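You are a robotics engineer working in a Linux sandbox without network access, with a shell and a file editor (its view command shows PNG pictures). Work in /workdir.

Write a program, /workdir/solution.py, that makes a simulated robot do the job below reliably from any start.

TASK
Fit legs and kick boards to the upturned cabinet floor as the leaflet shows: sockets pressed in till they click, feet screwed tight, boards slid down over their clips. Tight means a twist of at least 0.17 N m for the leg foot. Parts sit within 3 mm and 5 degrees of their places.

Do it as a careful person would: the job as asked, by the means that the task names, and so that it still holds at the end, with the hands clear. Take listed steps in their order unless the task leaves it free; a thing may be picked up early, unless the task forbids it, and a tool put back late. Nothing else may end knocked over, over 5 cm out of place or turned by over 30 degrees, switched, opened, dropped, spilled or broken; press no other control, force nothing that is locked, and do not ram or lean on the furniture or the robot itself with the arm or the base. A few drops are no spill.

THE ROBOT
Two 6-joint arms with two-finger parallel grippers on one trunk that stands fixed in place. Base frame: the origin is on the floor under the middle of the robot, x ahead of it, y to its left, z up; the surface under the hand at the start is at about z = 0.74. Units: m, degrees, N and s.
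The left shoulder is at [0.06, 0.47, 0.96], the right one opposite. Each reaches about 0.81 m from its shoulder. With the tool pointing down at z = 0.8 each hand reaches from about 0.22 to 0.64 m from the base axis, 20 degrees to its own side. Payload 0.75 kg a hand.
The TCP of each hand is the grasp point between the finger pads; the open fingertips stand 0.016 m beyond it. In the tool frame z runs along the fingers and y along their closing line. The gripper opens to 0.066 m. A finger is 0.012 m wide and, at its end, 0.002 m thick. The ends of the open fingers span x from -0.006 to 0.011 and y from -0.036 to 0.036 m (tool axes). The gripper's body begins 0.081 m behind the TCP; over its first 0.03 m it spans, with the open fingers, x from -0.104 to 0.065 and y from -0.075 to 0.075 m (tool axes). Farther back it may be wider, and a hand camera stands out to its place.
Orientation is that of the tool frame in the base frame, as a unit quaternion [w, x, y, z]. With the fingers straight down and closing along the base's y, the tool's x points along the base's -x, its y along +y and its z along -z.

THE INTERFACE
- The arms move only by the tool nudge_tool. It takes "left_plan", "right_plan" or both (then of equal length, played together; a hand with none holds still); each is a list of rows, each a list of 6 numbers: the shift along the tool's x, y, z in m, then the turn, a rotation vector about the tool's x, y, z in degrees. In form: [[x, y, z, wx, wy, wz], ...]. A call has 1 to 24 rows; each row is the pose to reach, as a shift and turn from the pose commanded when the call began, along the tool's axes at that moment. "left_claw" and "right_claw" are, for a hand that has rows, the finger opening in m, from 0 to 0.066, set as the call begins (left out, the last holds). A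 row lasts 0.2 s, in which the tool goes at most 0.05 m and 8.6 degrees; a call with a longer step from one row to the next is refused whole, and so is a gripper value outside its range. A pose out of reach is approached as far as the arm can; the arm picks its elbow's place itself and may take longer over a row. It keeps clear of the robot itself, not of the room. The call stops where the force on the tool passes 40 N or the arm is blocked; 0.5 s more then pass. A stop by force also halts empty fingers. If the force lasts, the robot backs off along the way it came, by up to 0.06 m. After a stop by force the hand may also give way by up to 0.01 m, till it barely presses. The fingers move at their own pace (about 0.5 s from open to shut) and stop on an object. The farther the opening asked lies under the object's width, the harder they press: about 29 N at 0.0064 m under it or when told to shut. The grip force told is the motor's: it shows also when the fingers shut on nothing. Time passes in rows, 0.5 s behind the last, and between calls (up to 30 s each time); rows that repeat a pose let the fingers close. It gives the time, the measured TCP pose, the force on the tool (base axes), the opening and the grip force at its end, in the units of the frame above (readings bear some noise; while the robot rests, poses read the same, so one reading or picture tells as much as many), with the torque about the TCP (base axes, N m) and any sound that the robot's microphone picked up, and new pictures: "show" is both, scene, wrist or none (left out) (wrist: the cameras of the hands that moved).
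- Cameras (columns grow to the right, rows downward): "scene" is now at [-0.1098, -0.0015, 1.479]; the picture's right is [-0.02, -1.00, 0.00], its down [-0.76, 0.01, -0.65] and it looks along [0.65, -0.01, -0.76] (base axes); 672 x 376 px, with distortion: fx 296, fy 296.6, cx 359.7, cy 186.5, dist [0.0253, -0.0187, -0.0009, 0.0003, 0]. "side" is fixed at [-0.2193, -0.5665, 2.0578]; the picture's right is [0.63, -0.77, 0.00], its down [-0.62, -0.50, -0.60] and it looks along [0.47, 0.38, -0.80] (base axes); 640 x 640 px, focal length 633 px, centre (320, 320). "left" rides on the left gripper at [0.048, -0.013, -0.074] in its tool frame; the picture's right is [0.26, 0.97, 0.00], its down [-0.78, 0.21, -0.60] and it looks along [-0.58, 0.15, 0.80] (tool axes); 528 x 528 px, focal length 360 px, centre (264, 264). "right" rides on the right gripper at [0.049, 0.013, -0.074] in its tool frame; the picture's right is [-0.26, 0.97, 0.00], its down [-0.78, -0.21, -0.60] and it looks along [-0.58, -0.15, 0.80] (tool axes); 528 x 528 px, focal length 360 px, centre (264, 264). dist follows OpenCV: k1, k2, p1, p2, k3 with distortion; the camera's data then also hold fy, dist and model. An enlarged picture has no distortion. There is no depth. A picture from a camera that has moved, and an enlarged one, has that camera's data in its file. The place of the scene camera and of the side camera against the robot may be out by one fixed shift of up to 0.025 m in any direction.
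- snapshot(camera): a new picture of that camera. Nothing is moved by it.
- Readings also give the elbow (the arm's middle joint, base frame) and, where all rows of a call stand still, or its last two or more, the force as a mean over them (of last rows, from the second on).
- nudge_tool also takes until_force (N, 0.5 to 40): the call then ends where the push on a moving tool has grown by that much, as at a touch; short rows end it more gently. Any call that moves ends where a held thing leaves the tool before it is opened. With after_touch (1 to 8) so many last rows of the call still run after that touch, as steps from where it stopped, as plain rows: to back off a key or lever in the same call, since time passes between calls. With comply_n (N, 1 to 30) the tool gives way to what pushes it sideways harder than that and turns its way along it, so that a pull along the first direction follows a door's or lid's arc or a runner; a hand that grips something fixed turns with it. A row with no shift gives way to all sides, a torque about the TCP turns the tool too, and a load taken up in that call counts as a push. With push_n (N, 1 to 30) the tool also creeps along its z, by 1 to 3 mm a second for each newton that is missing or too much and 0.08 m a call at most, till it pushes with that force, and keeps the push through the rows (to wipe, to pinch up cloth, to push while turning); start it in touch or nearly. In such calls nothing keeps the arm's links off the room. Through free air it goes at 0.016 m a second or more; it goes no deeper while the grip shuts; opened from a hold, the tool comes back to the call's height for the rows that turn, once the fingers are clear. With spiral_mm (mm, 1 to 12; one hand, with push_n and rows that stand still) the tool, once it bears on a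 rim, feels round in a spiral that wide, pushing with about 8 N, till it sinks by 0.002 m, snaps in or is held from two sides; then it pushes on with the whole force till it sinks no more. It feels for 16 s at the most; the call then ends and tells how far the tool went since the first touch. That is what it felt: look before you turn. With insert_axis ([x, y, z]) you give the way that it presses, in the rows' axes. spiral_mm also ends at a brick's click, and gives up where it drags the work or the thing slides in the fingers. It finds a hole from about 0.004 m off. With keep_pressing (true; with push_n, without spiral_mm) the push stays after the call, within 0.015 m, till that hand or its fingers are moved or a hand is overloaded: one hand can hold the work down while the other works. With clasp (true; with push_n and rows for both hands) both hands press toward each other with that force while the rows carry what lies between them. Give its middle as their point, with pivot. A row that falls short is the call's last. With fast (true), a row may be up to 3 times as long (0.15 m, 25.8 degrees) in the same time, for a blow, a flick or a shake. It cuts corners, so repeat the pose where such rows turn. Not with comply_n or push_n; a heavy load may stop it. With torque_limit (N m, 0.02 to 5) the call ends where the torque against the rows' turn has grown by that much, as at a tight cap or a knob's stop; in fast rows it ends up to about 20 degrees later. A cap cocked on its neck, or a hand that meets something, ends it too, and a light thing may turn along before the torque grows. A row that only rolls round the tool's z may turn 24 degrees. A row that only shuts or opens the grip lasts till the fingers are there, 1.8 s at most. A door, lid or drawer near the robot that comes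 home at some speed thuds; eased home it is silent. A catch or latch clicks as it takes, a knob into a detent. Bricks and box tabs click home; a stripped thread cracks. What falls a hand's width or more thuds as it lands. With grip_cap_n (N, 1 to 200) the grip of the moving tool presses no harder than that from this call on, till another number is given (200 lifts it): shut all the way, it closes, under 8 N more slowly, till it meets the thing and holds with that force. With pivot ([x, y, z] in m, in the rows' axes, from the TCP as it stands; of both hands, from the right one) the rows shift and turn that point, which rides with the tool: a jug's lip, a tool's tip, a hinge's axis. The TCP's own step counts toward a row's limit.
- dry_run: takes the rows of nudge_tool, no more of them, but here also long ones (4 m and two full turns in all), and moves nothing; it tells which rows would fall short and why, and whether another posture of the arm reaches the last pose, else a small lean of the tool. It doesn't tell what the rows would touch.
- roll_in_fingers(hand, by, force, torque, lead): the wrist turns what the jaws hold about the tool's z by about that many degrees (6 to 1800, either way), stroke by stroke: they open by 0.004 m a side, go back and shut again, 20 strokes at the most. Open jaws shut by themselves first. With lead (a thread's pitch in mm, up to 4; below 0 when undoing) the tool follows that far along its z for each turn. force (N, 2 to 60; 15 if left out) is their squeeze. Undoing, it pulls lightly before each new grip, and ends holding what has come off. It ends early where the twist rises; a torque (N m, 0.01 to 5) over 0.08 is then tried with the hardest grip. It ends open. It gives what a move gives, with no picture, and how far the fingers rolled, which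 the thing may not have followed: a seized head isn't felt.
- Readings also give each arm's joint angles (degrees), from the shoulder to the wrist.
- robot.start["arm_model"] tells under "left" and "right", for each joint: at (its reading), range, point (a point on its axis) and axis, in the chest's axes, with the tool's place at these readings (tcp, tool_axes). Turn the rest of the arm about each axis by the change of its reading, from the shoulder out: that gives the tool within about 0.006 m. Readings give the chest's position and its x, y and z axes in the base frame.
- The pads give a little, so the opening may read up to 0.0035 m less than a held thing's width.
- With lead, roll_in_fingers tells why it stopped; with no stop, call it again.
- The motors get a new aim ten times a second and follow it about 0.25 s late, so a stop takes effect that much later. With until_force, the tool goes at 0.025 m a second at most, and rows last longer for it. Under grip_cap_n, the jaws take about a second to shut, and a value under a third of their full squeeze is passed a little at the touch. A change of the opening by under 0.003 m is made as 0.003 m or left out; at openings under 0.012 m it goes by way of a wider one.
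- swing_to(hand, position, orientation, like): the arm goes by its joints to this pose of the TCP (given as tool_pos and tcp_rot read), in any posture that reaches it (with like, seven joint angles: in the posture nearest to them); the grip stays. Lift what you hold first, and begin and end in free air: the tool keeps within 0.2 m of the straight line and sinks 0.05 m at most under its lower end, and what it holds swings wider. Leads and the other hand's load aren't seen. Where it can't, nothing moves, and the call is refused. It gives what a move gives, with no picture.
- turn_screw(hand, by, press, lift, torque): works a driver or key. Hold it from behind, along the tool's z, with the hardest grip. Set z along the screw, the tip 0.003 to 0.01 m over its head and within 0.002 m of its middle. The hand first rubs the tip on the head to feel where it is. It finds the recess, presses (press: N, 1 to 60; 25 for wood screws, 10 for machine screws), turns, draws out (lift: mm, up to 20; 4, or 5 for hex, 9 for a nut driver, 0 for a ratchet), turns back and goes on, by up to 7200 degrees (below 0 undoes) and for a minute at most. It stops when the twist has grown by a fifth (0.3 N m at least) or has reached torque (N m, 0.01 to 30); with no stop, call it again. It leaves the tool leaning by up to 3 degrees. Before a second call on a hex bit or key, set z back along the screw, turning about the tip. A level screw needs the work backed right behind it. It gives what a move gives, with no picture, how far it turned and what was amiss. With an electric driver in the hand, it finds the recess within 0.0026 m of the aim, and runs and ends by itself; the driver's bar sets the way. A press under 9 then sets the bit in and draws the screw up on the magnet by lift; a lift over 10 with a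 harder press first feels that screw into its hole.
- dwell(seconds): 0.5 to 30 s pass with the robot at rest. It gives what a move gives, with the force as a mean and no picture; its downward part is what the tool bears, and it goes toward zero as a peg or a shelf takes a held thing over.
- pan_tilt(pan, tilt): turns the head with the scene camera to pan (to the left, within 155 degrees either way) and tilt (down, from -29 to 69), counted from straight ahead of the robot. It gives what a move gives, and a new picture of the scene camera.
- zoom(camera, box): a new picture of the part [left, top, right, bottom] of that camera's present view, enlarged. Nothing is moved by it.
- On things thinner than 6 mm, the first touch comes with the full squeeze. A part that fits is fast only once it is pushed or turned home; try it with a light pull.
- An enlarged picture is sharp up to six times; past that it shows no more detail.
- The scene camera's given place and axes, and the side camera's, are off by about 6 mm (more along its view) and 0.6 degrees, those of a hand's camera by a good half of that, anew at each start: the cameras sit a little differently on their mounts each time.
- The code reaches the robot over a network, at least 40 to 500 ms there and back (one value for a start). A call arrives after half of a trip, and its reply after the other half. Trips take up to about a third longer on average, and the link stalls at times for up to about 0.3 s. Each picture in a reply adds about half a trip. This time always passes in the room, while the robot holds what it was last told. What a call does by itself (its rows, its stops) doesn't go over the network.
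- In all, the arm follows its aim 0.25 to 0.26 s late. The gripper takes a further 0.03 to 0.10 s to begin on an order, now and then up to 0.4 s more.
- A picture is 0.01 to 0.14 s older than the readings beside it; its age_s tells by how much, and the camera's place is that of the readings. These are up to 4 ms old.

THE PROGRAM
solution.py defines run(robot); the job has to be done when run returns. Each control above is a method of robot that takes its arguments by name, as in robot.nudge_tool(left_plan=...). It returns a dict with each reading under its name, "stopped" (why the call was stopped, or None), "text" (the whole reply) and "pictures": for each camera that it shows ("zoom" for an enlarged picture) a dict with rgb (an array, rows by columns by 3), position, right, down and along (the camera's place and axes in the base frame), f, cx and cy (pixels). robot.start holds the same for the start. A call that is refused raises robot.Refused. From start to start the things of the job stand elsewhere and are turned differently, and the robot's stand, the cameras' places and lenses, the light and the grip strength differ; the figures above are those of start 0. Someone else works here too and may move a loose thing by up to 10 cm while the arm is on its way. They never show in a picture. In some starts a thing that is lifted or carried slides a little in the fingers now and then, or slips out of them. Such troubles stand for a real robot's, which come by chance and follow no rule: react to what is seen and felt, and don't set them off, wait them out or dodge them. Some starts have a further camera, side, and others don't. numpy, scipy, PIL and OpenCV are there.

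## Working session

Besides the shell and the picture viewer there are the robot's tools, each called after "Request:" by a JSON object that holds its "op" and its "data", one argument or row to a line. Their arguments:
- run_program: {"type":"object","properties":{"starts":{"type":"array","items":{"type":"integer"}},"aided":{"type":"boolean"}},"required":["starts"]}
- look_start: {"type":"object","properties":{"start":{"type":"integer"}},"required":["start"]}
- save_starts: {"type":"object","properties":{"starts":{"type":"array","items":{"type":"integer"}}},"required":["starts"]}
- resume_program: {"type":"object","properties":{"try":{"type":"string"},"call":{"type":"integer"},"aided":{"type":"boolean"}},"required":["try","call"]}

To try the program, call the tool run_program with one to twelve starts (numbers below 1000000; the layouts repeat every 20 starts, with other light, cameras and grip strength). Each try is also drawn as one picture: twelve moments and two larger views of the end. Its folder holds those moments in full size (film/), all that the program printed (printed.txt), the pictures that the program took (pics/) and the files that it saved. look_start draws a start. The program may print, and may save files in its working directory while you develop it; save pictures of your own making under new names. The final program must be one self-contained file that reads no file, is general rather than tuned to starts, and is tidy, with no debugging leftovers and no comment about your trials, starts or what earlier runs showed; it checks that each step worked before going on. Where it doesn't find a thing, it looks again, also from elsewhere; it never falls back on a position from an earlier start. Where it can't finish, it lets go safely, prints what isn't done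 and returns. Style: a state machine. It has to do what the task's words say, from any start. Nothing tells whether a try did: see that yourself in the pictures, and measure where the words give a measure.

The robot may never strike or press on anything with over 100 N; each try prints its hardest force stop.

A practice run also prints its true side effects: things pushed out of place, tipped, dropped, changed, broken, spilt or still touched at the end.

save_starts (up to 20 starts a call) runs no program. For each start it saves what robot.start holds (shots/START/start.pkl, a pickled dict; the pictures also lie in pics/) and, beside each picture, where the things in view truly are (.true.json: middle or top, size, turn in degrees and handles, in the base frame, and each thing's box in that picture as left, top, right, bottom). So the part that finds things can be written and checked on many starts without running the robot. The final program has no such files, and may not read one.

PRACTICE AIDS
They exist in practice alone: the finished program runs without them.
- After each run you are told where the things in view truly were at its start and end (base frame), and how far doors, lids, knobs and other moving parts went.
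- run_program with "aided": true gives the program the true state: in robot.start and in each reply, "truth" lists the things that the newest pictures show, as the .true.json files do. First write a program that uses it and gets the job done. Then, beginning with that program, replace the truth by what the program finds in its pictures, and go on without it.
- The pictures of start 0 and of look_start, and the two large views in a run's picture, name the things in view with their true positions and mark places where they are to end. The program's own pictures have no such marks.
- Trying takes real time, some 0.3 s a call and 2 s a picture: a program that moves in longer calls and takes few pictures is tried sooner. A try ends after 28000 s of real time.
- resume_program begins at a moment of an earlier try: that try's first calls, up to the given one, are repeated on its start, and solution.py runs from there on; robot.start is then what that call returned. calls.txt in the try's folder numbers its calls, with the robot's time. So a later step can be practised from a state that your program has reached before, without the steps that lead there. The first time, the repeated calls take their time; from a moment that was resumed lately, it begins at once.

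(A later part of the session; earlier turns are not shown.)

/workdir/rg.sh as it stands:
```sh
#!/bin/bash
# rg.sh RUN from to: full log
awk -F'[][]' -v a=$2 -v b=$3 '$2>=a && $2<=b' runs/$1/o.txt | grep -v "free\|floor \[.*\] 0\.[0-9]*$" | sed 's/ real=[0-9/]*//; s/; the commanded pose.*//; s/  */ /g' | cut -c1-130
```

```bash
cd /workdir && cat ev.sh && cat tol.py && ./ev.sh 032_start60 | tail -90
```

```text
#!/bin/bash
# ev.sh RUN [from] [to]: main events
awk -F'[][]' -v a=${2:-0} -v b=${3:-99999} '$2>=a && $2<=b' runs/$1/o.txt | grep "^\[[0-9]*\] ==\|>>>\|GONE\|NEW\|!! .*stopped\|thud\|pop\|crack\|set down" | sed 's/ real=[0-9/]*//; s/ mem=[0-9]*//; s/; the commanded pose.*//; s/>>> Setback://' | cut -c1-130
"""tol.py 'name sx sy x4, long x y a, short x y a, trim x y a' (mm): errors in the floor's frame"""
import sys, numpy as np
LEGS=np.array([[-65,85],[-65,-85],[65,-85],[65,85]])
NOM={'long':((-108.8+3.35,15),-90),'short':((7.5,-128.8+3.35),0),'trim':((-108.8+3.3,-128.8+3.3),-90)}
for line in sys.stdin:
    w=line.split()
    if not w: continue
    v=np.array(w[1:],float); S=v[:8].reshape(4,2); c=S.mean(0); d=S-c
    L=np.array([LEGS[np.argmin(np.linalg.norm(LEGS-p,axis=1))] for p in d])
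    a=np.arctan2((L[:,0]*d[:,1]-L[:,1]*d[:,0]).sum(),(L*d).sum()); R=np.array([[np.cos(a),-np.sin(a)],[np.sin(a),np.cos(a)]])
    out=f'{w[0]} floor {c.round(1)} {np.degrees(a):.1f}'
    for (n,(p,ang)),(x,y,t) in zip(NOM.items(),v[8:].reshape(-1,3)):
        e=R.T@(np.array([x,y])-c)-p; out+=f' | {n} {e.round(1)} ={np.linalg.norm(e):.1f} {(t-np.degrees(a)-ang+45)%90-45:.1f}deg'
    print(out)
[65]   NEW [] missing []
[65] == socket #0 left at [333. 250. 760.] tilt 5 cost 0.0 t=106
[87] == socket #1 left at [307. 364. 760.] tilt 0 cost 0.0 t=183
[94]   set down at [443.  55. 758.]
[106] == socket #1 right at [443.  55. 778.] tilt 30 cost 0.4 t=226
[141] == socket #2 left at [499. 252. 760.] tilt 0 cost 0.0 t=312
[167] == socket #3 left at [668.  47. 760.] tilt 45 cost 5.5 t=368
[176]   set down at [419. -41. 758.]
[187] == socket #3 right at [419. -41. 778.] tilt 0 cost 0.0 t=417
[214] == post #4 left at [607. 276. 780.] tilt 5 cost 0.0 t=476
[240] == post #5 right at [283. 139. 780.] tilt 30 cost 0.5 t=541
[267] == post #6 left at [471. 497. 780.] tilt 0 cost 0.0 t=601
[290] == post #7 left at [669. 339. 780.] tilt 15 cost 0.1 t=650
[316] == clip #8 left at [306. 557. 747.] tilt 5 cost 0.8 t=708
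[343] == clip #9 left at [568. 413. 747.] tilt 20 cost 0.8 t=769
[351]  the fingers did not close on the clip.
[358]   GONE [('clip', [568.0, 413.0], np.float64(0.52))]
[364]   NEW [('clip', 612, 482, 0.8, 'up')] missing []
[364] == clip #9 left at [425. 417. 747.] tilt 15 cost 1.5 t=804
[404] == clip #10 left at [612. 482. 747.] tilt 15 cost 0.6 t=903
[412]   set down at [359.  51. 758.]
[425] == clip #10 right at [359.  43. 765.] tilt 25 cost 1.2 t=969
[451] == clip #11 left at [754. 387. 747.] tilt 45 cost 4.8 t=1025
[459]   set down at [367.  43. 758.]
[472] == clip #11 right at [359.  43. 765.] tilt 15 cost 0.5 t=1090
[502] == foot #12 left at [274. -12. 759.] tilt 10 cost 0.0 t=1158
[526] == fasten t=1217
[594] == foot #13 right at [ 614. -278.  759.] tilt 25 cost 0.3 t=1373
[604]    !! nudge_tool thud stopped in row 1 (right hand): the held thing left the tool
[604]  the right arm was stopped in row 1 (right hand): the held thing left the tool
[616]   NEW [] missing ['foot']
[618] == inspect t=1420
[629]   GONE [('foot', [811.0, -250.0], np.float64(0.41))]
[635]   NEW [] missing ['foot']
[638] == foot #13 right at [ 557. -423.  759.] tilt 25 cost 0.4 t=1458
[665] == fasten t=1520
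[749] == foot #14 left at [ 274. -108.  759.] tilt 15 cost 0.1 t=1744
[773] == fasten t=1798
[831] == foot #15 right at [ 349. -355.  758.] tilt 47 cost 5.8 t=1935
[841]  the fingers did not close on the foot.
[848] == foot #15 right at [ 349. -357.  758.] tilt 48 cost 8.1 t=2005
[851]  a foot is not where it was.
[864]   NEW [('foot', 358, -341, 0.68, 'LYING')] missing []
[864]  no foot was found that a hand can fit.
[872]   NEW [('foot', 358, -341, 0.68, 'LYING')] missing []
[872]  no foot was found that a hand can fit.
[880]   NEW [('foot', 341, -341, 0.57, 'LYING')] missing []
[880]  no foot was found that a hand can fit.
[888]   NEW [('foot', 341, -341, 0.57, 'LYING')] missing []
[888]  no foot was found that a hand can fit.
[888] >>> Not done: 1 x foot, 1 x long board, 1 x short board, 1 x corner trim
```

```bash
cd /workdir && ./rg.sh 032_start60 594 640 | cut -c1-170; echo ...; ./rg.sh 032_start60 828 890 | cut -c1-170; head -c 1500 runs/032_start60/o.txt; ls runs/032_start60 | grep -v "^f0\|^s0" | head -70
```

```text
[594] == foot #13 right at [ 614. -278. 759.] tilt 25 cost 0.3 t=1373 mem=281
[596] seen [ 0.5 -0.1 0. 0. 0. 0. ] 0.65
[602] in hand [-1.22 0.23 -0.05 0.71 -0.13 1.84] gap 46.8 0.62
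[604] !! nudge_tool thud stopped in row 1 (right hand): the held thing left the tool
[604] >>> Setback: the right arm was stopped in row 1 (right hand): the held thing left the tool
[616] NEW [] missing ['foot']
[618] == inspect t=1420 mem=281
[622] gauge foot nan 0.21
[624] gauge post 0.7 0.85
[629] GONE [('foot', [811.0, -250.0], np.float64(0.41))]
[635] NEW [] missing ['foot']
[638] == foot #13 right at [ 557. -423. 759.] tilt 25 cost 0.4 t=1458 mem=281
...
[831] == foot #15 right at [ 349. -355. 758.] tilt 47 cost 5.8 t=1935 mem=285
[834] seen [-1.7 -1.8 0. 0.7 1.3 2.8] 0.64
[841] >>> Setback: the fingers did not close on the foot.
[848] == foot #15 right at [ 349. -357. 758.] tilt 48 cost 8.1 t=2005 mem=285
[851] >>> Setback: a foot is not where it was.
[864] NEW [('foot', 358, -341, 0.68, 'LYING')] missing []
[864] >>> Setback: no foot was found that a hand can fit.
[872] NEW [('foot', 358, -341, 0.68, 'LYING')] missing []
[872] >>> Setback: no foot was found that a hand can fit.
[880] NEW [('foot', 341, -341, 0.57, 'LYING')] missing []
[880] >>> Setback: no foot was found that a hand can fit.
[888] NEW [('foot', 341, -341, 0.57, 'LYING')] missing []
[888] >>> Setback: no foot was found that a hand can fit.
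[888] >>> Not done: 1 x foot, 1 x long board, 1 x short board, 1 x corner trim
[888] END t=2058
[65]   NEW [] missing []
[65] == socket #0 left at [333. 250. 760.] tilt 5 cost 0.0 t=106 real=279/75 mem=253
[67]   seen [0.2 0.1 0.  0.  0.  0.1] 0.82
[68]     free [-1.1  0.3 -0.   0.2 -0.1 -0.4] [ 1. -1.  2.]
[69]     free [-0.1 -0.9 -0.4 -0.1 -0.1 -0.2] [-1.  0.  1.]
[72]   in hand [-0.34  0.93  0.   -0.05 -0.25 -0.13] gap 39.6 0.81
[74]   in hand [ 0.02  0.03  0.01 -0.08  0.03 -0.04] gap 39.6 0.83
[75]   guide floor [-0.1  0.3  0.4] [ 0.  0. -0.] 0.86
[75]   entry [-0.14  0.29  0.35 -0.03] tilt 5 [-37.  59.  45.   8.  73. -34.]
[76]     to 0.0 F0: [-0.2  0.1  2.5 -0.1 -0.1 -0.4] [ 0. -1.  1.]
[77]     to -5.5 F1: [ 0.7  0.2 -2.8  0.2 -0.1  0.1] [-0.  2.  5.]
[78]     to -6.8 F3: [ 0.6  0.2 -6.1  0.1 -0.1  0. ] [-4.  3.  5.]
[79]    !! nudge_tool snap None
[79]     to -11.4 F12: [  0.6   0.1 -10.5   0.1  -0.1  -0. ] [-1.  3. 15.]
[80]     to 0.0 F0: [  0.5   0.1 -10.5   0.2   0.1  -0. ] [-3.  2.  3.]
[87]   floor [-0.22  0.03  0.03] 0.78
[87] == socket #1 left at [307. 364. 760.] tilt 0 cost 0.0 t=183 real=325/116 mem=275
[89]   seen [ 0.1  0.2  0.   0.   0.  -0. ] 0.85
[90]     free [-0.7  0.3 -0.8  0.   0.1  0.2] [0. 0. 2.]
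[91]     free [ 1.7 -0.4  1.   0.  -0.  -0.3] [-1.  0.  2.]
[94]   in hand [-0.27  0.91 -0.22  0.04 -0.18 -0.28] gap 39.6 0.85
[94]   set down at [443.  55. 758.]
[97]   in hand [ 0.04 -0.   -0.02 -0.08  0.03 -0.04] gap 39.6 0.79
[98]     to 0.0 F0: [-1.1 -1.5 -0.5 -0.1 -0.2 -0.2] [ 1. -2.  1.]
[99]     to -2.5 F0: [-1.4 -0.9  0.2  0.  -0.1 -0.2] [-calls.txt
film
film.png
log.pkl
o.txt
ov0065.pkl
ov0087.pkl
ov0106.pkl
ov0141.pkl
ov0167.pkl
ov0187.pkl
ov0214.pkl
ov0240.pkl
ov0267.pkl
ov0290.pkl
ov0316.pkl
ov0343.pkl
ov0358.pkl
ov0364.pkl
ov0404.pkl
ov0425.pkl
ov0451.pkl
ov0472.pkl
ov0502.pkl
ov0526.pkl
ov0594.pkl
ov0610.pkl
ov0616.pkl
ov0629.pkl
ov0635.pkl
ov0665.pkl
ov0749.pkl
ov0773.pkl
ov0831.pkl
ov0848.pkl
ov0858.pkl
ov0864.pkl
ov0866.pkl
ov0872.pkl
ov0874.pkl
ov0880.pkl
ov0882.pkl
ov0888.pkl
pics
printed.txt
solution.py
```

View /workdir/runs/032_start60/film.png

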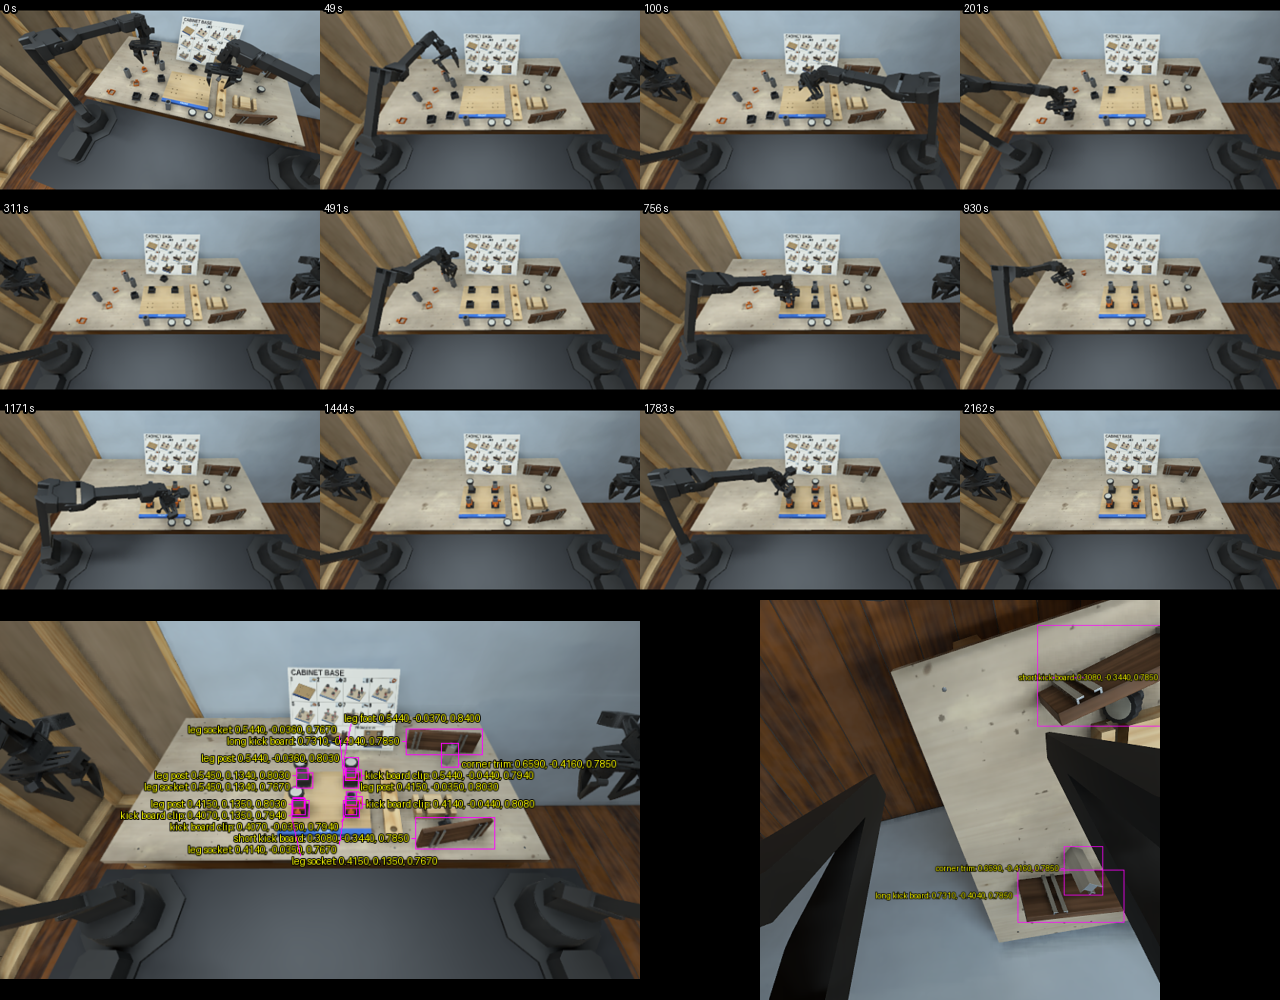

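```bash
cd /workdir && cat show.py | head -30; python3 show.py 032_start60 833 834 850 851; ./ev.sh 032_start58 | tail -50
```

```text
"""show.py RUN call[_k] ... : overlays of the fits made at these calls -> tmp/s.jpg"""
from dv import *
import sys
def unview(d):
    v=View(dict(d,rgb=cv2.imdecode(d['png'],1)),d['frame']); v.d=d
    if 'gap' in d: v.screens=[(Hulls(finger(1,d['gap'])+finger(-1,d['gap'])),d['tool'],2.5*MM)]
    return v
def fits(run,pat):
    for f in sorted(glob.glob(f'runs/{run}/f{pat or "[0-9]"}*.pkl'),key=lambda f:(f.split('/')[-1][:5],int(f.split('_')[-1][:-4]))):
        d=pickle.load(open(f,'rb')); d['views']=[unview(v) for v in d['views']]; d['others']=[(KINDS[n].shape,fr,m) for n,fr,m in d['others']]; d['shape']=KINDS[d['kind']].shape; d['name']=f.split('/')[-1][1:-4]
        yield d
if __name__=='__main__':
    ims=[]
    for c in sys.argv[2:]:
        for d in fits(sys.argv[1],c.zfill(4) if '_' not in c else c.split('_')[0].zfill(4)+'_'+c.split('_')[1]):
            for v in d['views']:
                I=draw(v,[(d['shape'],d['found'])],1,d['others']); cv2.putText(I,f"{d['name']} {d['who']} {d['share']:.2f}",(4,16),0,.5,(255,255,0),1); ims.append(I)
    grid(ims,min(len(ims),3 if len(ims)<7 else 4),'tmp/s.jpg',1 if len(ims)<7 else .8)
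[279] == socket #1 right at [ 323. -475.  760.] tilt 35 cost 1.0 t=635
[396] == socket #2 left at [366. 299. 760.] tilt 0 cost 0.0 t=920
[419] == socket #3 left at [720. 483. 760.] tilt 35 cost 1.0 t=962
[446] == post #4 left at [583. 482. 780.] tilt 20 cost 0.2 t=1016
[473] == post #5 left at [625. 539. 780.] tilt 0 cost 0.0 t=1071
[480]   set down at [395.  41. 758.]
[492] == post #5 right at [395.  41. 798.] tilt 30 cost 0.4 t=1115
[501]    !! nudge_tool None stopped in row 12 (right hand): the held thing left the tool
[501]  the right arm was stopped in row 12 (right hand): the held thing left the tool
[513]   NEW [('post', 375, -14, 0.72, 'LYING')] missing []
[513] == inspect t=1147
[521] == post #5 right at [375. -14. 773.] tilt 25 cost 0.5 t=1164
[585] == post #6 left at [689. 216. 780.] tilt 40 cost 1.3 t=1335
[615] == post #7 left at [747. 360. 780.] tilt 35 cost 0.9 t=1397
[643] == clip #8 left at [450. 407. 747.] tilt 10 cost 0.7 t=1454
[670] == clip #9 left at [521. 413. 747.] tilt 35 cost 1.0 t=1508
[700] == clip #10 left at [671. 334. 747.] tilt 20 cost 0.5 t=1568
[707]   set down at [391.  48. 758.]
[720] == clip #10 right at [395.  41. 765.] tilt 30 cost 1.2 t=1633
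[748] == clip #11 left at [334. 414. 747.] tilt 25 cost 0.8 t=1688
[774] == foot #12 left at [308.  41. 759.] tilt 20 cost 0.2 t=1740
[796] == fasten t=1786
[868] == foot #13 right at [ 631. -242.  759.] tilt 30 cost 0.4 t=1976
[891] == fasten t=2022
[975] == foot #14 right at [ 660. -159.  759.] tilt 40 cost 0.8 t=2220
[999] == fasten t=2267
[1057] == foot #15 right at [ 338. -238.  759.] tilt 5 cost 0.1 t=2388
[1063]  the fingers did not close on the foot.
[1069]   GONE [('foot', [341.0, -237.0], np.float64(0.7))]
[1075]   NEW [('foot', 382, -220, 0.69, 'LYING')] missing []
[1075] == foot #15 right at [ 382. -220.  758.] tilt 43 cost 3.4 t=2411
[1099] == fasten t=2463
[1173] == long board #16 right at [ 543. -493.  785.] tilt 25 cost 0.7 t=2621
[1211] == short board #17 right at [ 427. -335.  793.] tilt 5 cost 0.3 t=2691
[1219]    !! nudge_tool None stopped in row 13 (right hand): the held thing left the tool
[1219]  the right arm was stopped in row 13 (right hand): the held thing left the tool
[1232]   NEW [('short ', 524, -343, 0.34, 'LYING')] missing []
[1232] == inspect t=2718
[1241] == confirm t=2758
[1243]  no short board was found that a hand can fit.
[1256]   NEW [('short ', 497, -323, 0.34, 'LYING')] missing []
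[1256] == confirm t=2786
[1258]  no short board was found that a hand can fit.
[1271]   NEW [('short ', 528, -342, 0.36, 'LYING')] missing []
[1271] == confirm t=2838
[1273]  no short board was found that a hand can fit.
[1286]   NEW [('short ', 528, -342, 0.36, 'LYING')] missing []
[1286] == confirm t=2873
[1288]  no short board was found that a hand can fit.
[1292] >>> Not done: 1 x short board, 1 x corner trim
```

```bash
cd /workdir && cat src/p7_plan.py
```

```text
# ---------------------------------------------------------------- planning

PAD = np.array([2.5, 0.0, 8.0]) * MM
HOVER = 0.05
NEVER = 1e3
HOPELESS = 100.0
SKEWS = (-12, 12, -22, 22, -32, 32)
REGRIP = 4.0
SWEEP_STEP = 5
X, Y = np.eye(3)[:2]

# Where a kind can be pinched: point and width in millimetres, closing line, and extra cost.
# Only the pinches that cost less than 1 are good enough for fitting.
PINCHES = {
    SOCKETS: [((0, 0, 30.5), 40.6, Y, 0), ((11, 0, 32), 40.6, Y, 1.2), ((-11, 0, 32), 40.6, Y, 1.2), ((0, 0, 13.5), 53.4, Y, 2)],
    POSTS: [((0, 0, 58), 29.4, Y, 0), ((0, 0, 70), 29.4, Y, 0.5), ((0, 0, 40), 29.4, Y, 1), ((0, 0, 18), 29.4, Y, 1.2),
            ((6, 0, 73), 29.4, Y, 1.5), ((-6, 0, 73), 29.4, Y, 1.5)],
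    CLIPS: [((0, 0, 10.5), 37.4, Y, 0), ((8, 0, 10.5), 53.3, X, 0.7), ((11, 0, 9), 37.4, Y, 1.2), ((-11, 0, 9), 37.4, Y, 1.2)],
    FEET: [((0, 0, 32), 48.2, Y, 0), ((0, 0, 12), 20, Y, 2)],
    TRIMS: [((3.3, 9.6, 85), 27.8, X, 0), ((9.6, 3.3, 85), 27.8, Y, 0), ((3.3, 9.6, 60), 27.8, X, 1), ((9.6, 3.3, 60), 27.8, Y, 1),
            ((0, 18.8, 90), 21.2, X, 6), ((18.8, 0, 90), 21.2, Y, 6)],
    **{kind: [((0, -8, 70), 16, Y, 0), ((0, -8, 78), 16, Y, 0.4), ((-20, -8, 71), 16, Y, 0.3), ((20, -8, 71), 16, Y, 0.3),
              ((0, -8, 20), 16, Y, 2)] + [((rail, y, z), 26.8, X, 3) for y in (7.5, 9) for z in (45, 60)]
       for kind, rail in zip(BOARDS, (-70, 57.5))}}

# Where the shut fingertips push a part down, in millimetres.
CROWNS = {SOCKETS: (17.7, 0, 40), POSTS: (12, 12, 80), CLIPS: (27, 0, 11), TRIMS: (-1.5, -1.5, 90)}
FINGERTIP = np.array([2.5, 0.0, 16.0]) * MM

# The trim goes on leaning, so that the tips of its inner walls are lowest.
TRIM_TIPS = np.array([13.9, 13.9, 0.0]) * MM
TRIM_LEAN = 20


def skin(corners, spacing):
    """Points spread over a convex solid's surface."""
    shares = np.random.default_rng(0).dirichlet([0.4] * 3, 300)
    points = np.concatenate([corners, *(shares @ corners[face] for face in ConvexHull(corners).simplices)])
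    return points[np.unique(points // spacing, axis=0, return_index=True)[1]]


@functools.cache
def hand_skin(sign):
    """Points on a shut hand, and the way each moves as it opens."""
    parts = [(skin(corners, spacing * MM), side) for side in (-1, 1) for corners, spacing in zip(finger(side, 0), (6, 15))]
    parts += [(skin(corners, 19 * MM), 0) for corners in hand_body(sign)]
    return np.concatenate([points for points, _ in parts]), np.concatenate([np.full(len(points), side) for points, side in parts])


def hand_points(sign, tools, openings):
    points, sides = hand_skin(sign)
    points = points + np.multiply.outer(np.multiply.outer(np.broadcast_to(openings, len(tools)), sides / 2), Y)
    return apply(tools, points)


def tilt_of(tools):
    return np.arccos(np.clip(-tools[..., 2, 2], -1, 1)) / DEG


def backed(tools, distance):
    """Tool poses drawn back, half upward and half along the fingers."""
    out = np.array(tools)
    out[..., :3, 3] += distance * unit(UP - tools[..., :3, 2])
    return out


def leaning(trim, inward, depth, lean=TRIM_LEAN):
    """A trim's pose, leant toward the legs about its tips; these are moved by millimetres across each board and down."""
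    tips = TRIM_TIPS + np.array([inward, inward, -depth]) * MM
    return trim @ pose(tips) @ step_pose(np.r_[0, 0, 0, unit(Y - X) * lean * DEG]) @ pose(-TRIM_TIPS)


@functools.cache
def grips_of(kind):
    """The tool's poses in a part's frame, with the width and the cost of each grip."""
    both_ways = not any(np.allclose(twin, turn("z", 180)) for twin in kind.twins)
    rows = [(pose(np.array(point) * MM) @ turn("z", 90 * line[0] + flip) @ turn("y", angle) @ TOOL_DOWN @ pose(-PAD), width * MM, cost)
            for point, width, line, cost in PINCHES[kind] for flip in (0, 180)[:1 + both_ways]
            for angle in np.r_[-70:71:5, 80:281:10]]
    tools, widths, costs = map(np.array, zip(*rows))
    gaps = np.array([kind.shape.distance(points) for points in hand_points(1, tools, widths + 2 * MM)])
    free = (gaps > np.where(hand_skin(1)[1], 0, 5 * MM)).all(1)
    free[free] = [fingers(width + 4 * MM).distance(apply(inverse(tool), kind.shape.points)).min() > 1.2 * MM
                  for tool, width in zip(tools[free], widths[free])]
    return tools[free], widths[free], costs[free]


def vagueness(arm, kind, grip, width):
    """How far a part may lie off along its x in this grip, for all that the hand's camera shows of it."""
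    trace = Trace(arm.view_from(grip, width), kind.shape, np.eye(4), MM)
    if len(trace.index) < 6:
        return np.inf
    rates = np.array([trace.misses(step_pose(1e-5 * step)) for step in np.eye(6)]) / 1e-5
    return np.sqrt(np.linalg.inv(rates @ rates.T + np.eye(6))[0, 0])


def opening_for(width):
    return np.minimum(width + 14 * MM, OPEN)


def strain(arm, tools):
    """How awkward these tool poses are for an arm."""
    joints, wrist_ahead = arm.solve(tools) / DEG, tools[..., 0, 3] - HAND_LENGTH * tools[..., 0, 2]
    near_limits = np.stack([(joints[..., 1] - 58) / 7, (40 - joints[..., 2]) / 13, (joints[..., 2] - 140) / 10,
                            (abs(joints[..., 3]) - 100) / 50, (24 - joints[..., 4]) / 10, (joints[..., 4] - 108) / 10,
                            (abs(joints[..., 5]) - 145) / 20, (0.18 - wrist_ahead) / 0.03])
    cost = (np.maximum(near_limits, 0) ** 2).sum(0) + (tilt_of(tools) / 45) ** 2 + (joints[..., 5] / 250) ** 2
    return np.nan_to_num(cost, nan=NEVER)


def clearance(world, points, ignore=(), mates=(), most=20 * MM):
    """For each set of points (sets, points, 3), its least distance from the bench and the things on it."""
    gaps = np.minimum(points[..., 2].min(1) - BENCH_Z + 5 * MM, most)
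    things = [(thing, thing.corners) for thing in world.things if thing not in ignore]
    for tall in (False, True):
        group = [(thing, corners) for thing, corners in things if (thing.kind is CARDS) == tall]
        owners, which = np.nonzero(points[..., 2] < max([corners[:, 2].max() for _, corners in group], default=0) + most)
        low = points[owners, which]
        for thing, corners in group:
            near = np.flatnonzero(abs(low[:, 1] - thing.middle[1]) < np.ptp(corners[:, 1]) / 2 + 2 * most)
            near = near[((low[near] > corners.min(0) - most) & (low[near] < corners.max(0) + most)).all(1)]
            np.minimum.at(gaps, owners[near], thing.distance(low[near]) + 6 * MM * (thing in mates))
    return gaps


def arm_clearance(world, arm, tools, openings, ignore=(), mates=(), most=20 * MM):
    """The same for a hand and its forearm."""
    gaps = []
    for k in range(0, len(tools), 1000):
        some = tools[k:k + 1000]
        links = chain(arm.shoulder, np.nan_to_num(arm.solve(some)))[1]
        forearm = links[:, 3:4] + (links[:, 2:3] - links[:, 3:4]) * np.linspace(0, 0.7, 12)[:, None] - 0.04 * UP
        hand = hand_points(arm.sign, some, np.broadcast_to(openings, len(tools))[k:k + 1000])
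        hand[:, hand_skin(arm.sign)[1] == 0, 2] -= 5 * MM
        gaps.append(clearance(world, np.concatenate([hand, forearm], 1), ignore, mates, most))
    return np.concatenate(gaps or [[]])


def reach_costs(world, arm, stations, openings, ignore=(), mates=()):
    """The cost of working at the first of these tool poses and passing through the others."""
    costs = strain(arm, stations[0])
    openings = np.broadcast_to(openings, costs.shape)
    for tools in stations[1:]:
        fine = costs < NEVER
        costs[fine] = np.maximum(costs[fine], strain(arm, tools[fine]))
    gaps = np.full(len(costs), 20 * MM)
    for tools in stations:
        fine = (costs < NEVER) & (gaps > 2 * MM)
        gaps[fine] = np.minimum(gaps[fine], arm_clearance(world, arm, tools[fine], openings[fine], ignore, mates))
    return np.where(gaps > 2 * MM, costs + (np.maximum(11 * MM - gaps, 0) / (4.5 * MM)) ** 2, NEVER)


def around(point, tilts, angles, tip):
    """Tool poses that bring a point of the tool to a point, leaning and turned by these angles."""
    return np.array([pose(point) @ turn("z", angle) @ turn("y", tilt) @ TOOL_DOWN @ pose(-tip) for tilt in tilts for angle in angles])


def wheel_of(frame):
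    return apply(frame, 32 * MM * UP[None])[0]


def free_turn(world, arm, tools, foot):
    """For each pose in a sequence, through how many of the next ones the open hand can go on."""
    fine = reach_costs(world, arm, [tools, raised(tools, -foot.seat.short)], OPEN, [foot]) - (tilt_of(tools) / 45) ** 2 < 2.2
    fine[1:] &= abs(np.diff(np.nan_to_num(arm.solve(tools)), axis=0)).max(1) < 25 * DEG
    stops = np.r_[np.flatnonzero(~fine), len(tools)]
    return stops[np.searchsorted(stops, np.arange(len(tools)))] - np.arange(len(tools))


def best_sweep(world, arms, foot):
    """The arm with the longest clockwise sweep about a foot's wheel, and the sweep's poses about the origin."""
    wheel, options = pose(wheel_of(world.home(foot.seat)) + foot.seat.short * UP), []
    for arm, tilt in itertools.product(arms, range(-60, 61, 5)):
        tools = around((0, 0, 0), [tilt], np.arange(360, -360, -SWEEP_STEP), PAD - 3 * MM * UP)
        runs = free_turn(world, arm, wheel @ tools, foot)
        options.append((runs.max() * (1 - abs(tilt) / 150), arm, tools[runs.argmax():][:runs.max()]))
    _, arm, sweep = max(options, key=lambda option: option[0])
    if len(sweep) < 4:
        raise Trouble("no hand can turn the foot")
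    return arm, sweep


def best_push(world, arms, thing):
    """The arm and the tool's pose that best set the shut fingertips on top of a part."""
    crown = apply(thing.frame, np.array([CROWNS[thing.kind]]) * MM)[0]
    tools = around(crown, range(-60, 61, 10), range(0, 360, 15), FINGERTIP)
    stations = [tools, raised(tools, world.home(thing.seat)[2, 3] - thing.frame[2, 3]), raised(tools, 0.03)]
    mates = [other for other in world.things if other.seat]
    costs = np.array([reach_costs(world, arm, stations, 0, [thing], mates) for arm in arms])
    if costs.min() >= NEVER:
        raise Trouble(f"no hand can push the {thing.kind.name} down")
    which, where = np.unravel_index(costs.argmin(), costs.shape)
    return arms[which], tools[where]


def best_lookout(world, arms, thing):
    """The arm and the posture that best hold the open hand's camera over a thing."""
    tools = around(np.r_[thing.middle[:2], thing.corners[:, 2].max() + 0.03], range(-50, 51, 10), range(0, 360, 30), FINGERTIP)
    costs = np.array([reach_costs(world, arm, [tools], OPEN) for arm in arms])
    if costs.min() >= NEVER:
        raise Trouble(f"no hand can look at the {thing.kind.name}")
    which, where = np.unravel_index(costs.argmin(), costs.shape)
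    return arms[which], arms[which].solve(tools[where])


@dataclass
class Pick:
    """A way to take a thing up: the tool's pose in the thing's frame before the fingers shut, and after."""
    cost: float
    thing: Thing
    arm: Arm
    approach: np.ndarray
    grip: np.ndarray
    index: int
    width: float
    opening: float


class Routes:
    """The cheapest ways to bring parts of one kind to a seat, if need be by setting them down in between."""

    def __init__(self, world, arms, seat):
        self.world, self.arms, self.seat, self.kind = world, arms, seat, seat.kind
        self.grips, self.widths, self.extra = grips_of(self.kind)
        self.twins = np.array(self.kind.twins)
        self.spots = self.onward = None

    def values(self):
        """For each arm and grip, the cost of the rest of the way."""
        values, exact = np.full((len(self.arms), len(self.grips)), NEVER), self.extra < 1
        for row, arm in zip(values, self.arms):
            row[exact] = self.fitting_costs(arm, self.grips[exact], self.widths[exact], self.world.loose(self.kind)).min(0)
        return values

    def fitting_costs(self, arm, grips, widths, ignore):
        """For each twin of the seat and each grip, the cost of fitting the part."""
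        world, home = self.world, self.world.home(self.seat)
        tools = (home @ self.twins[:, None] @ grips).reshape(-1, 4, 4)
        low = raised(tools, self.seat.short)
        stations = [low, raised(tools, self.seat.depth + 0.015), raised(low, 0.015), raised(low, 0.035)]
        if self.kind is TRIMS:
            stations.append(leaning(raised(home, self.seat.depth), 6, -12) @ inverse(home) @ tools)
        mates = [thing for thing in world.touching(Thing(self.kind, home)) if thing.seat] + [world.panel]
        costs = reach_costs(world, arm, stations, np.tile(widths + 8 * MM, len(self.twins)), ignore, mates)
        costs = 1.5 * costs + world.mishaps(arm, low)
        for k in np.flatnonzero(costs < NEVER) if self.kind in BOARDS else ():
            costs[k] += min(vagueness(arm, self.kind, grips[k], widths[k]) / (0.6 * MM), 3) ** 2
        costs += (np.maximum(tilt_of(tools @ arm.mount) - 70, 0) / (1 if self.kind is POSTS else 15)) ** 2
        return np.where(tilt_of(tools) < 68, np.minimum(costs, NEVER), NEVER).reshape(len(self.twins), -1)

    def table_costs(self, arm, frames, grips, openings, ignore, mates=(), thorough=True):
        """For parts that rest in these poses, the cost of each twin of each grip."""
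        if len(frames) > 1 and len(frames) * len(self.twins) * len(grips) > 40000:
            return np.concatenate([self.table_costs(arm, half, grips, openings, ignore, mates, thorough)
                                   for half in np.array_split(frames, 2)])
        tools = frames[:, None, None] @ self.twins[:, None] @ grips
        costs, steep = np.full(tools.shape[:3], NEVER), tilt_of(tools) < 76
        tools, openings = tools[steep], np.broadcast_to(openings, steep.shape)[steep]
        stations = [tools] + [backed(tools, 0.3 * HOVER), backed(tools, HOVER), raised(tools, 0.03)] * thorough
        costs[steep] = reach_costs(self.world, arm, stations, openings, ignore, [self.world.panel, *mates])
        costs[steep] += self.world.mishaps(arm, tools)
        return costs

    def free_spots(self, rests, ignore, use_floor, count=36):
        """Poses in which a part can be set down with room around it."""
        world = self.world
        ticks = [np.arange(low + 0.03, high - 0.03, 0.012) for low, high in world.bench.T]
        places = np.stack(np.meshgrid(*ticks, [BENCH_Z]), -1).reshape(-1, 3)
        places = places[world.panel.covers(places, -0.028) & use_floor | ~world.panel.covers(places, 0.03)]
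        places += UP * world.support(self.kind, places)[:, None]
        room = np.minimum.reduce([thing.distance(places + 0.01 * UP) for thing in world.things[1:] if thing not in ignore])
        merit = np.minimum(room, 0.08) - 0.2 * np.linalg.norm(places[:, :2] - (0.32, 0), axis=1)
        merit[(room < 0.032) | (places[:, 0] > 0.62)] = -np.inf
        spots = []
        while count and merit.max() > -np.inf:
            place, count = places[merit.argmax()], count - 1
            merit[np.linalg.norm(places - place, axis=1) < 0.05] = -np.inf
            spots += [pose(place) @ turn("z", angle) @ rest for rest in rests
                      for angle in np.arange(0, self.kind.span(rest) - 8, 15)]
        spots = np.reshape(spots, (-1, 4, 4))
        points = apply(spots, self.kind.skin)
        sound = ((points[..., :2] > world.bench[0]) & (points[..., :2] < world.bench[1])).all((1, 2))
        sound &= world.panel.covers(points).all(1) | ~world.panel.covers(points, 8 * MM).any(1)
        points[..., 2] += 0.015
        return spots[sound & (clearance(world, points, (*ignore, world.panel)) > 0.014)]

    def add_detours(self, things, use_floor=True):
        """Work out, backward from the seat, what it costs to go on from each free spot."""
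        rests = self.kind.rests[:1] if self.kind.upright(things[0].frame) else self.kind.rests
        ignore = things if len(things) == 1 else ()
        self.spots = self.free_spots(rests, ignore, use_floor)
        usual = np.flatnonzero((self.extra < 1) | (len(rests) > 1))
        costs = np.array([self.table_costs(arm, self.spots, self.grips[usual], opening_for(self.widths[usual]), ignore,
                                           thorough=False).min(1) for arm in self.arms]) + self.extra[usual]
        for _ in range(3):
            self.onward = np.minimum(REGRIP + (0.5 * costs + self.values[:, None, usual]).min((0, 2)), NEVER / 5)
            self.values[:, usual] = np.minimum(self.values[:, usual], (0.5 * costs + self.onward[:, None]).min(1, initial=NEVER))

    def set_down(self, arm, grip, width, thing):
        """The cost of going on by way of a free spot, and the part's pose there."""
        if self.spots is None:
            self.add_detours([thing])
        costs = self.table_costs(arm, self.spots, grip[None], min(width + 10 * MM, OPEN), [thing])[..., 0]
        costs = 0.5 * costs + self.onward[:, None]
        if not costs.size or costs.min() > NEVER / 2:
            return NEVER, None
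        spot, twin = np.unravel_index(costs.argmin(), costs.shape)
        return costs.min(), self.spots[spot] @ self.twins[twin]

    def picks(self, things, skews=(0,)):
        """The ways to take these things up; a skewed grip lets the part turn in the closing fingers."""
        for thing, skew, arm in itertools.product(things, skews, self.arms):
            frame = spun(thing.frame, thing.middle, turn("z", skew))
            widths = self.widths * (1 + 0.7 * abs(np.sin(skew * DEG)))
            mates = [other for other in self.world.touching(thing) if other.seat]
            for openings, tight in ((opening_for(widths), 0), (np.minimum(widths + 8 * MM, OPEN), 1)):
                costs = self.table_costs(arm, frame[None], self.grips, openings, [thing], mates)[0]
                for k in np.flatnonzero((costs.min(0) < NEVER) & (openings - widths > 6 * MM)):
                    grip = self.twins[costs[:, k].argmin()] @ self.grips[k]
                    cost = costs[:, k].min() + self.extra[k] + tight + (skew / 13) ** 2
                    yield Pick(cost, thing, arm, inverse(thing.frame) @ frame @ grip, grip, k, self.widths[k], openings[k])

    def ease(self, thing):
        return min((pick.cost for pick in self.picks([thing])), default=NEVER)

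    def best_shift(self, thing):
        """The narrowest pick of a fitted part, with the fingers clear of its other walls."""
        def rank(pick):
            room = fingers(pick.opening).distance(apply(inverse(pick.grip), self.kind.shape.points)).min()
            return pick.width, pick.opening, pick.cost + 2 * max(3.3 - room / MM, 0)

        return min(self.picks([thing]), key=rank)

    def best_pick(self, things):
        """The first move of the cheapest way for any of these things, with the whole way's cost."""
        picks = list(self.picks(things))
        ways = [(pick.cost + self.values[self.arms.index(pick.arm), pick.index], pick) for pick in picks]
        cost, best = min(ways, key=lambda way: way[0], default=(NEVER, None))
        for upright in (True, False):
            group = [thing for thing in things if self.kind.upright(thing.frame) == upright]
            if group and cost > (REGRIP + 3 if upright or len(group) == len(things) else HOPELESS):
                self.add_detours(group)
                cost, best = self.best_detour([pick for pick in picks if pick.thing in group], cost, best)
                if cost > 2 * REGRIP + 3:
                    cost, best = self.best_detour(self.picks(group, SKEWS), cost, best)
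        return cost, best

    def best_detour(self, picks, cost=NEVER, best=None):
        """The cheapest of these picks by way of a free spot, if it beats the best so far."""
        for pick in sorted(picks, key=lambda pick: pick.cost)[:60]:
            if pick.cost + self.onward.min(initial=NEVER) < cost:
                whole = pick.cost + self.set_down(pick.arm, pick.grip, pick.width, pick.thing)[0]
                if whole < cost:
                    cost, best = whole, pick
        return cost, best
```

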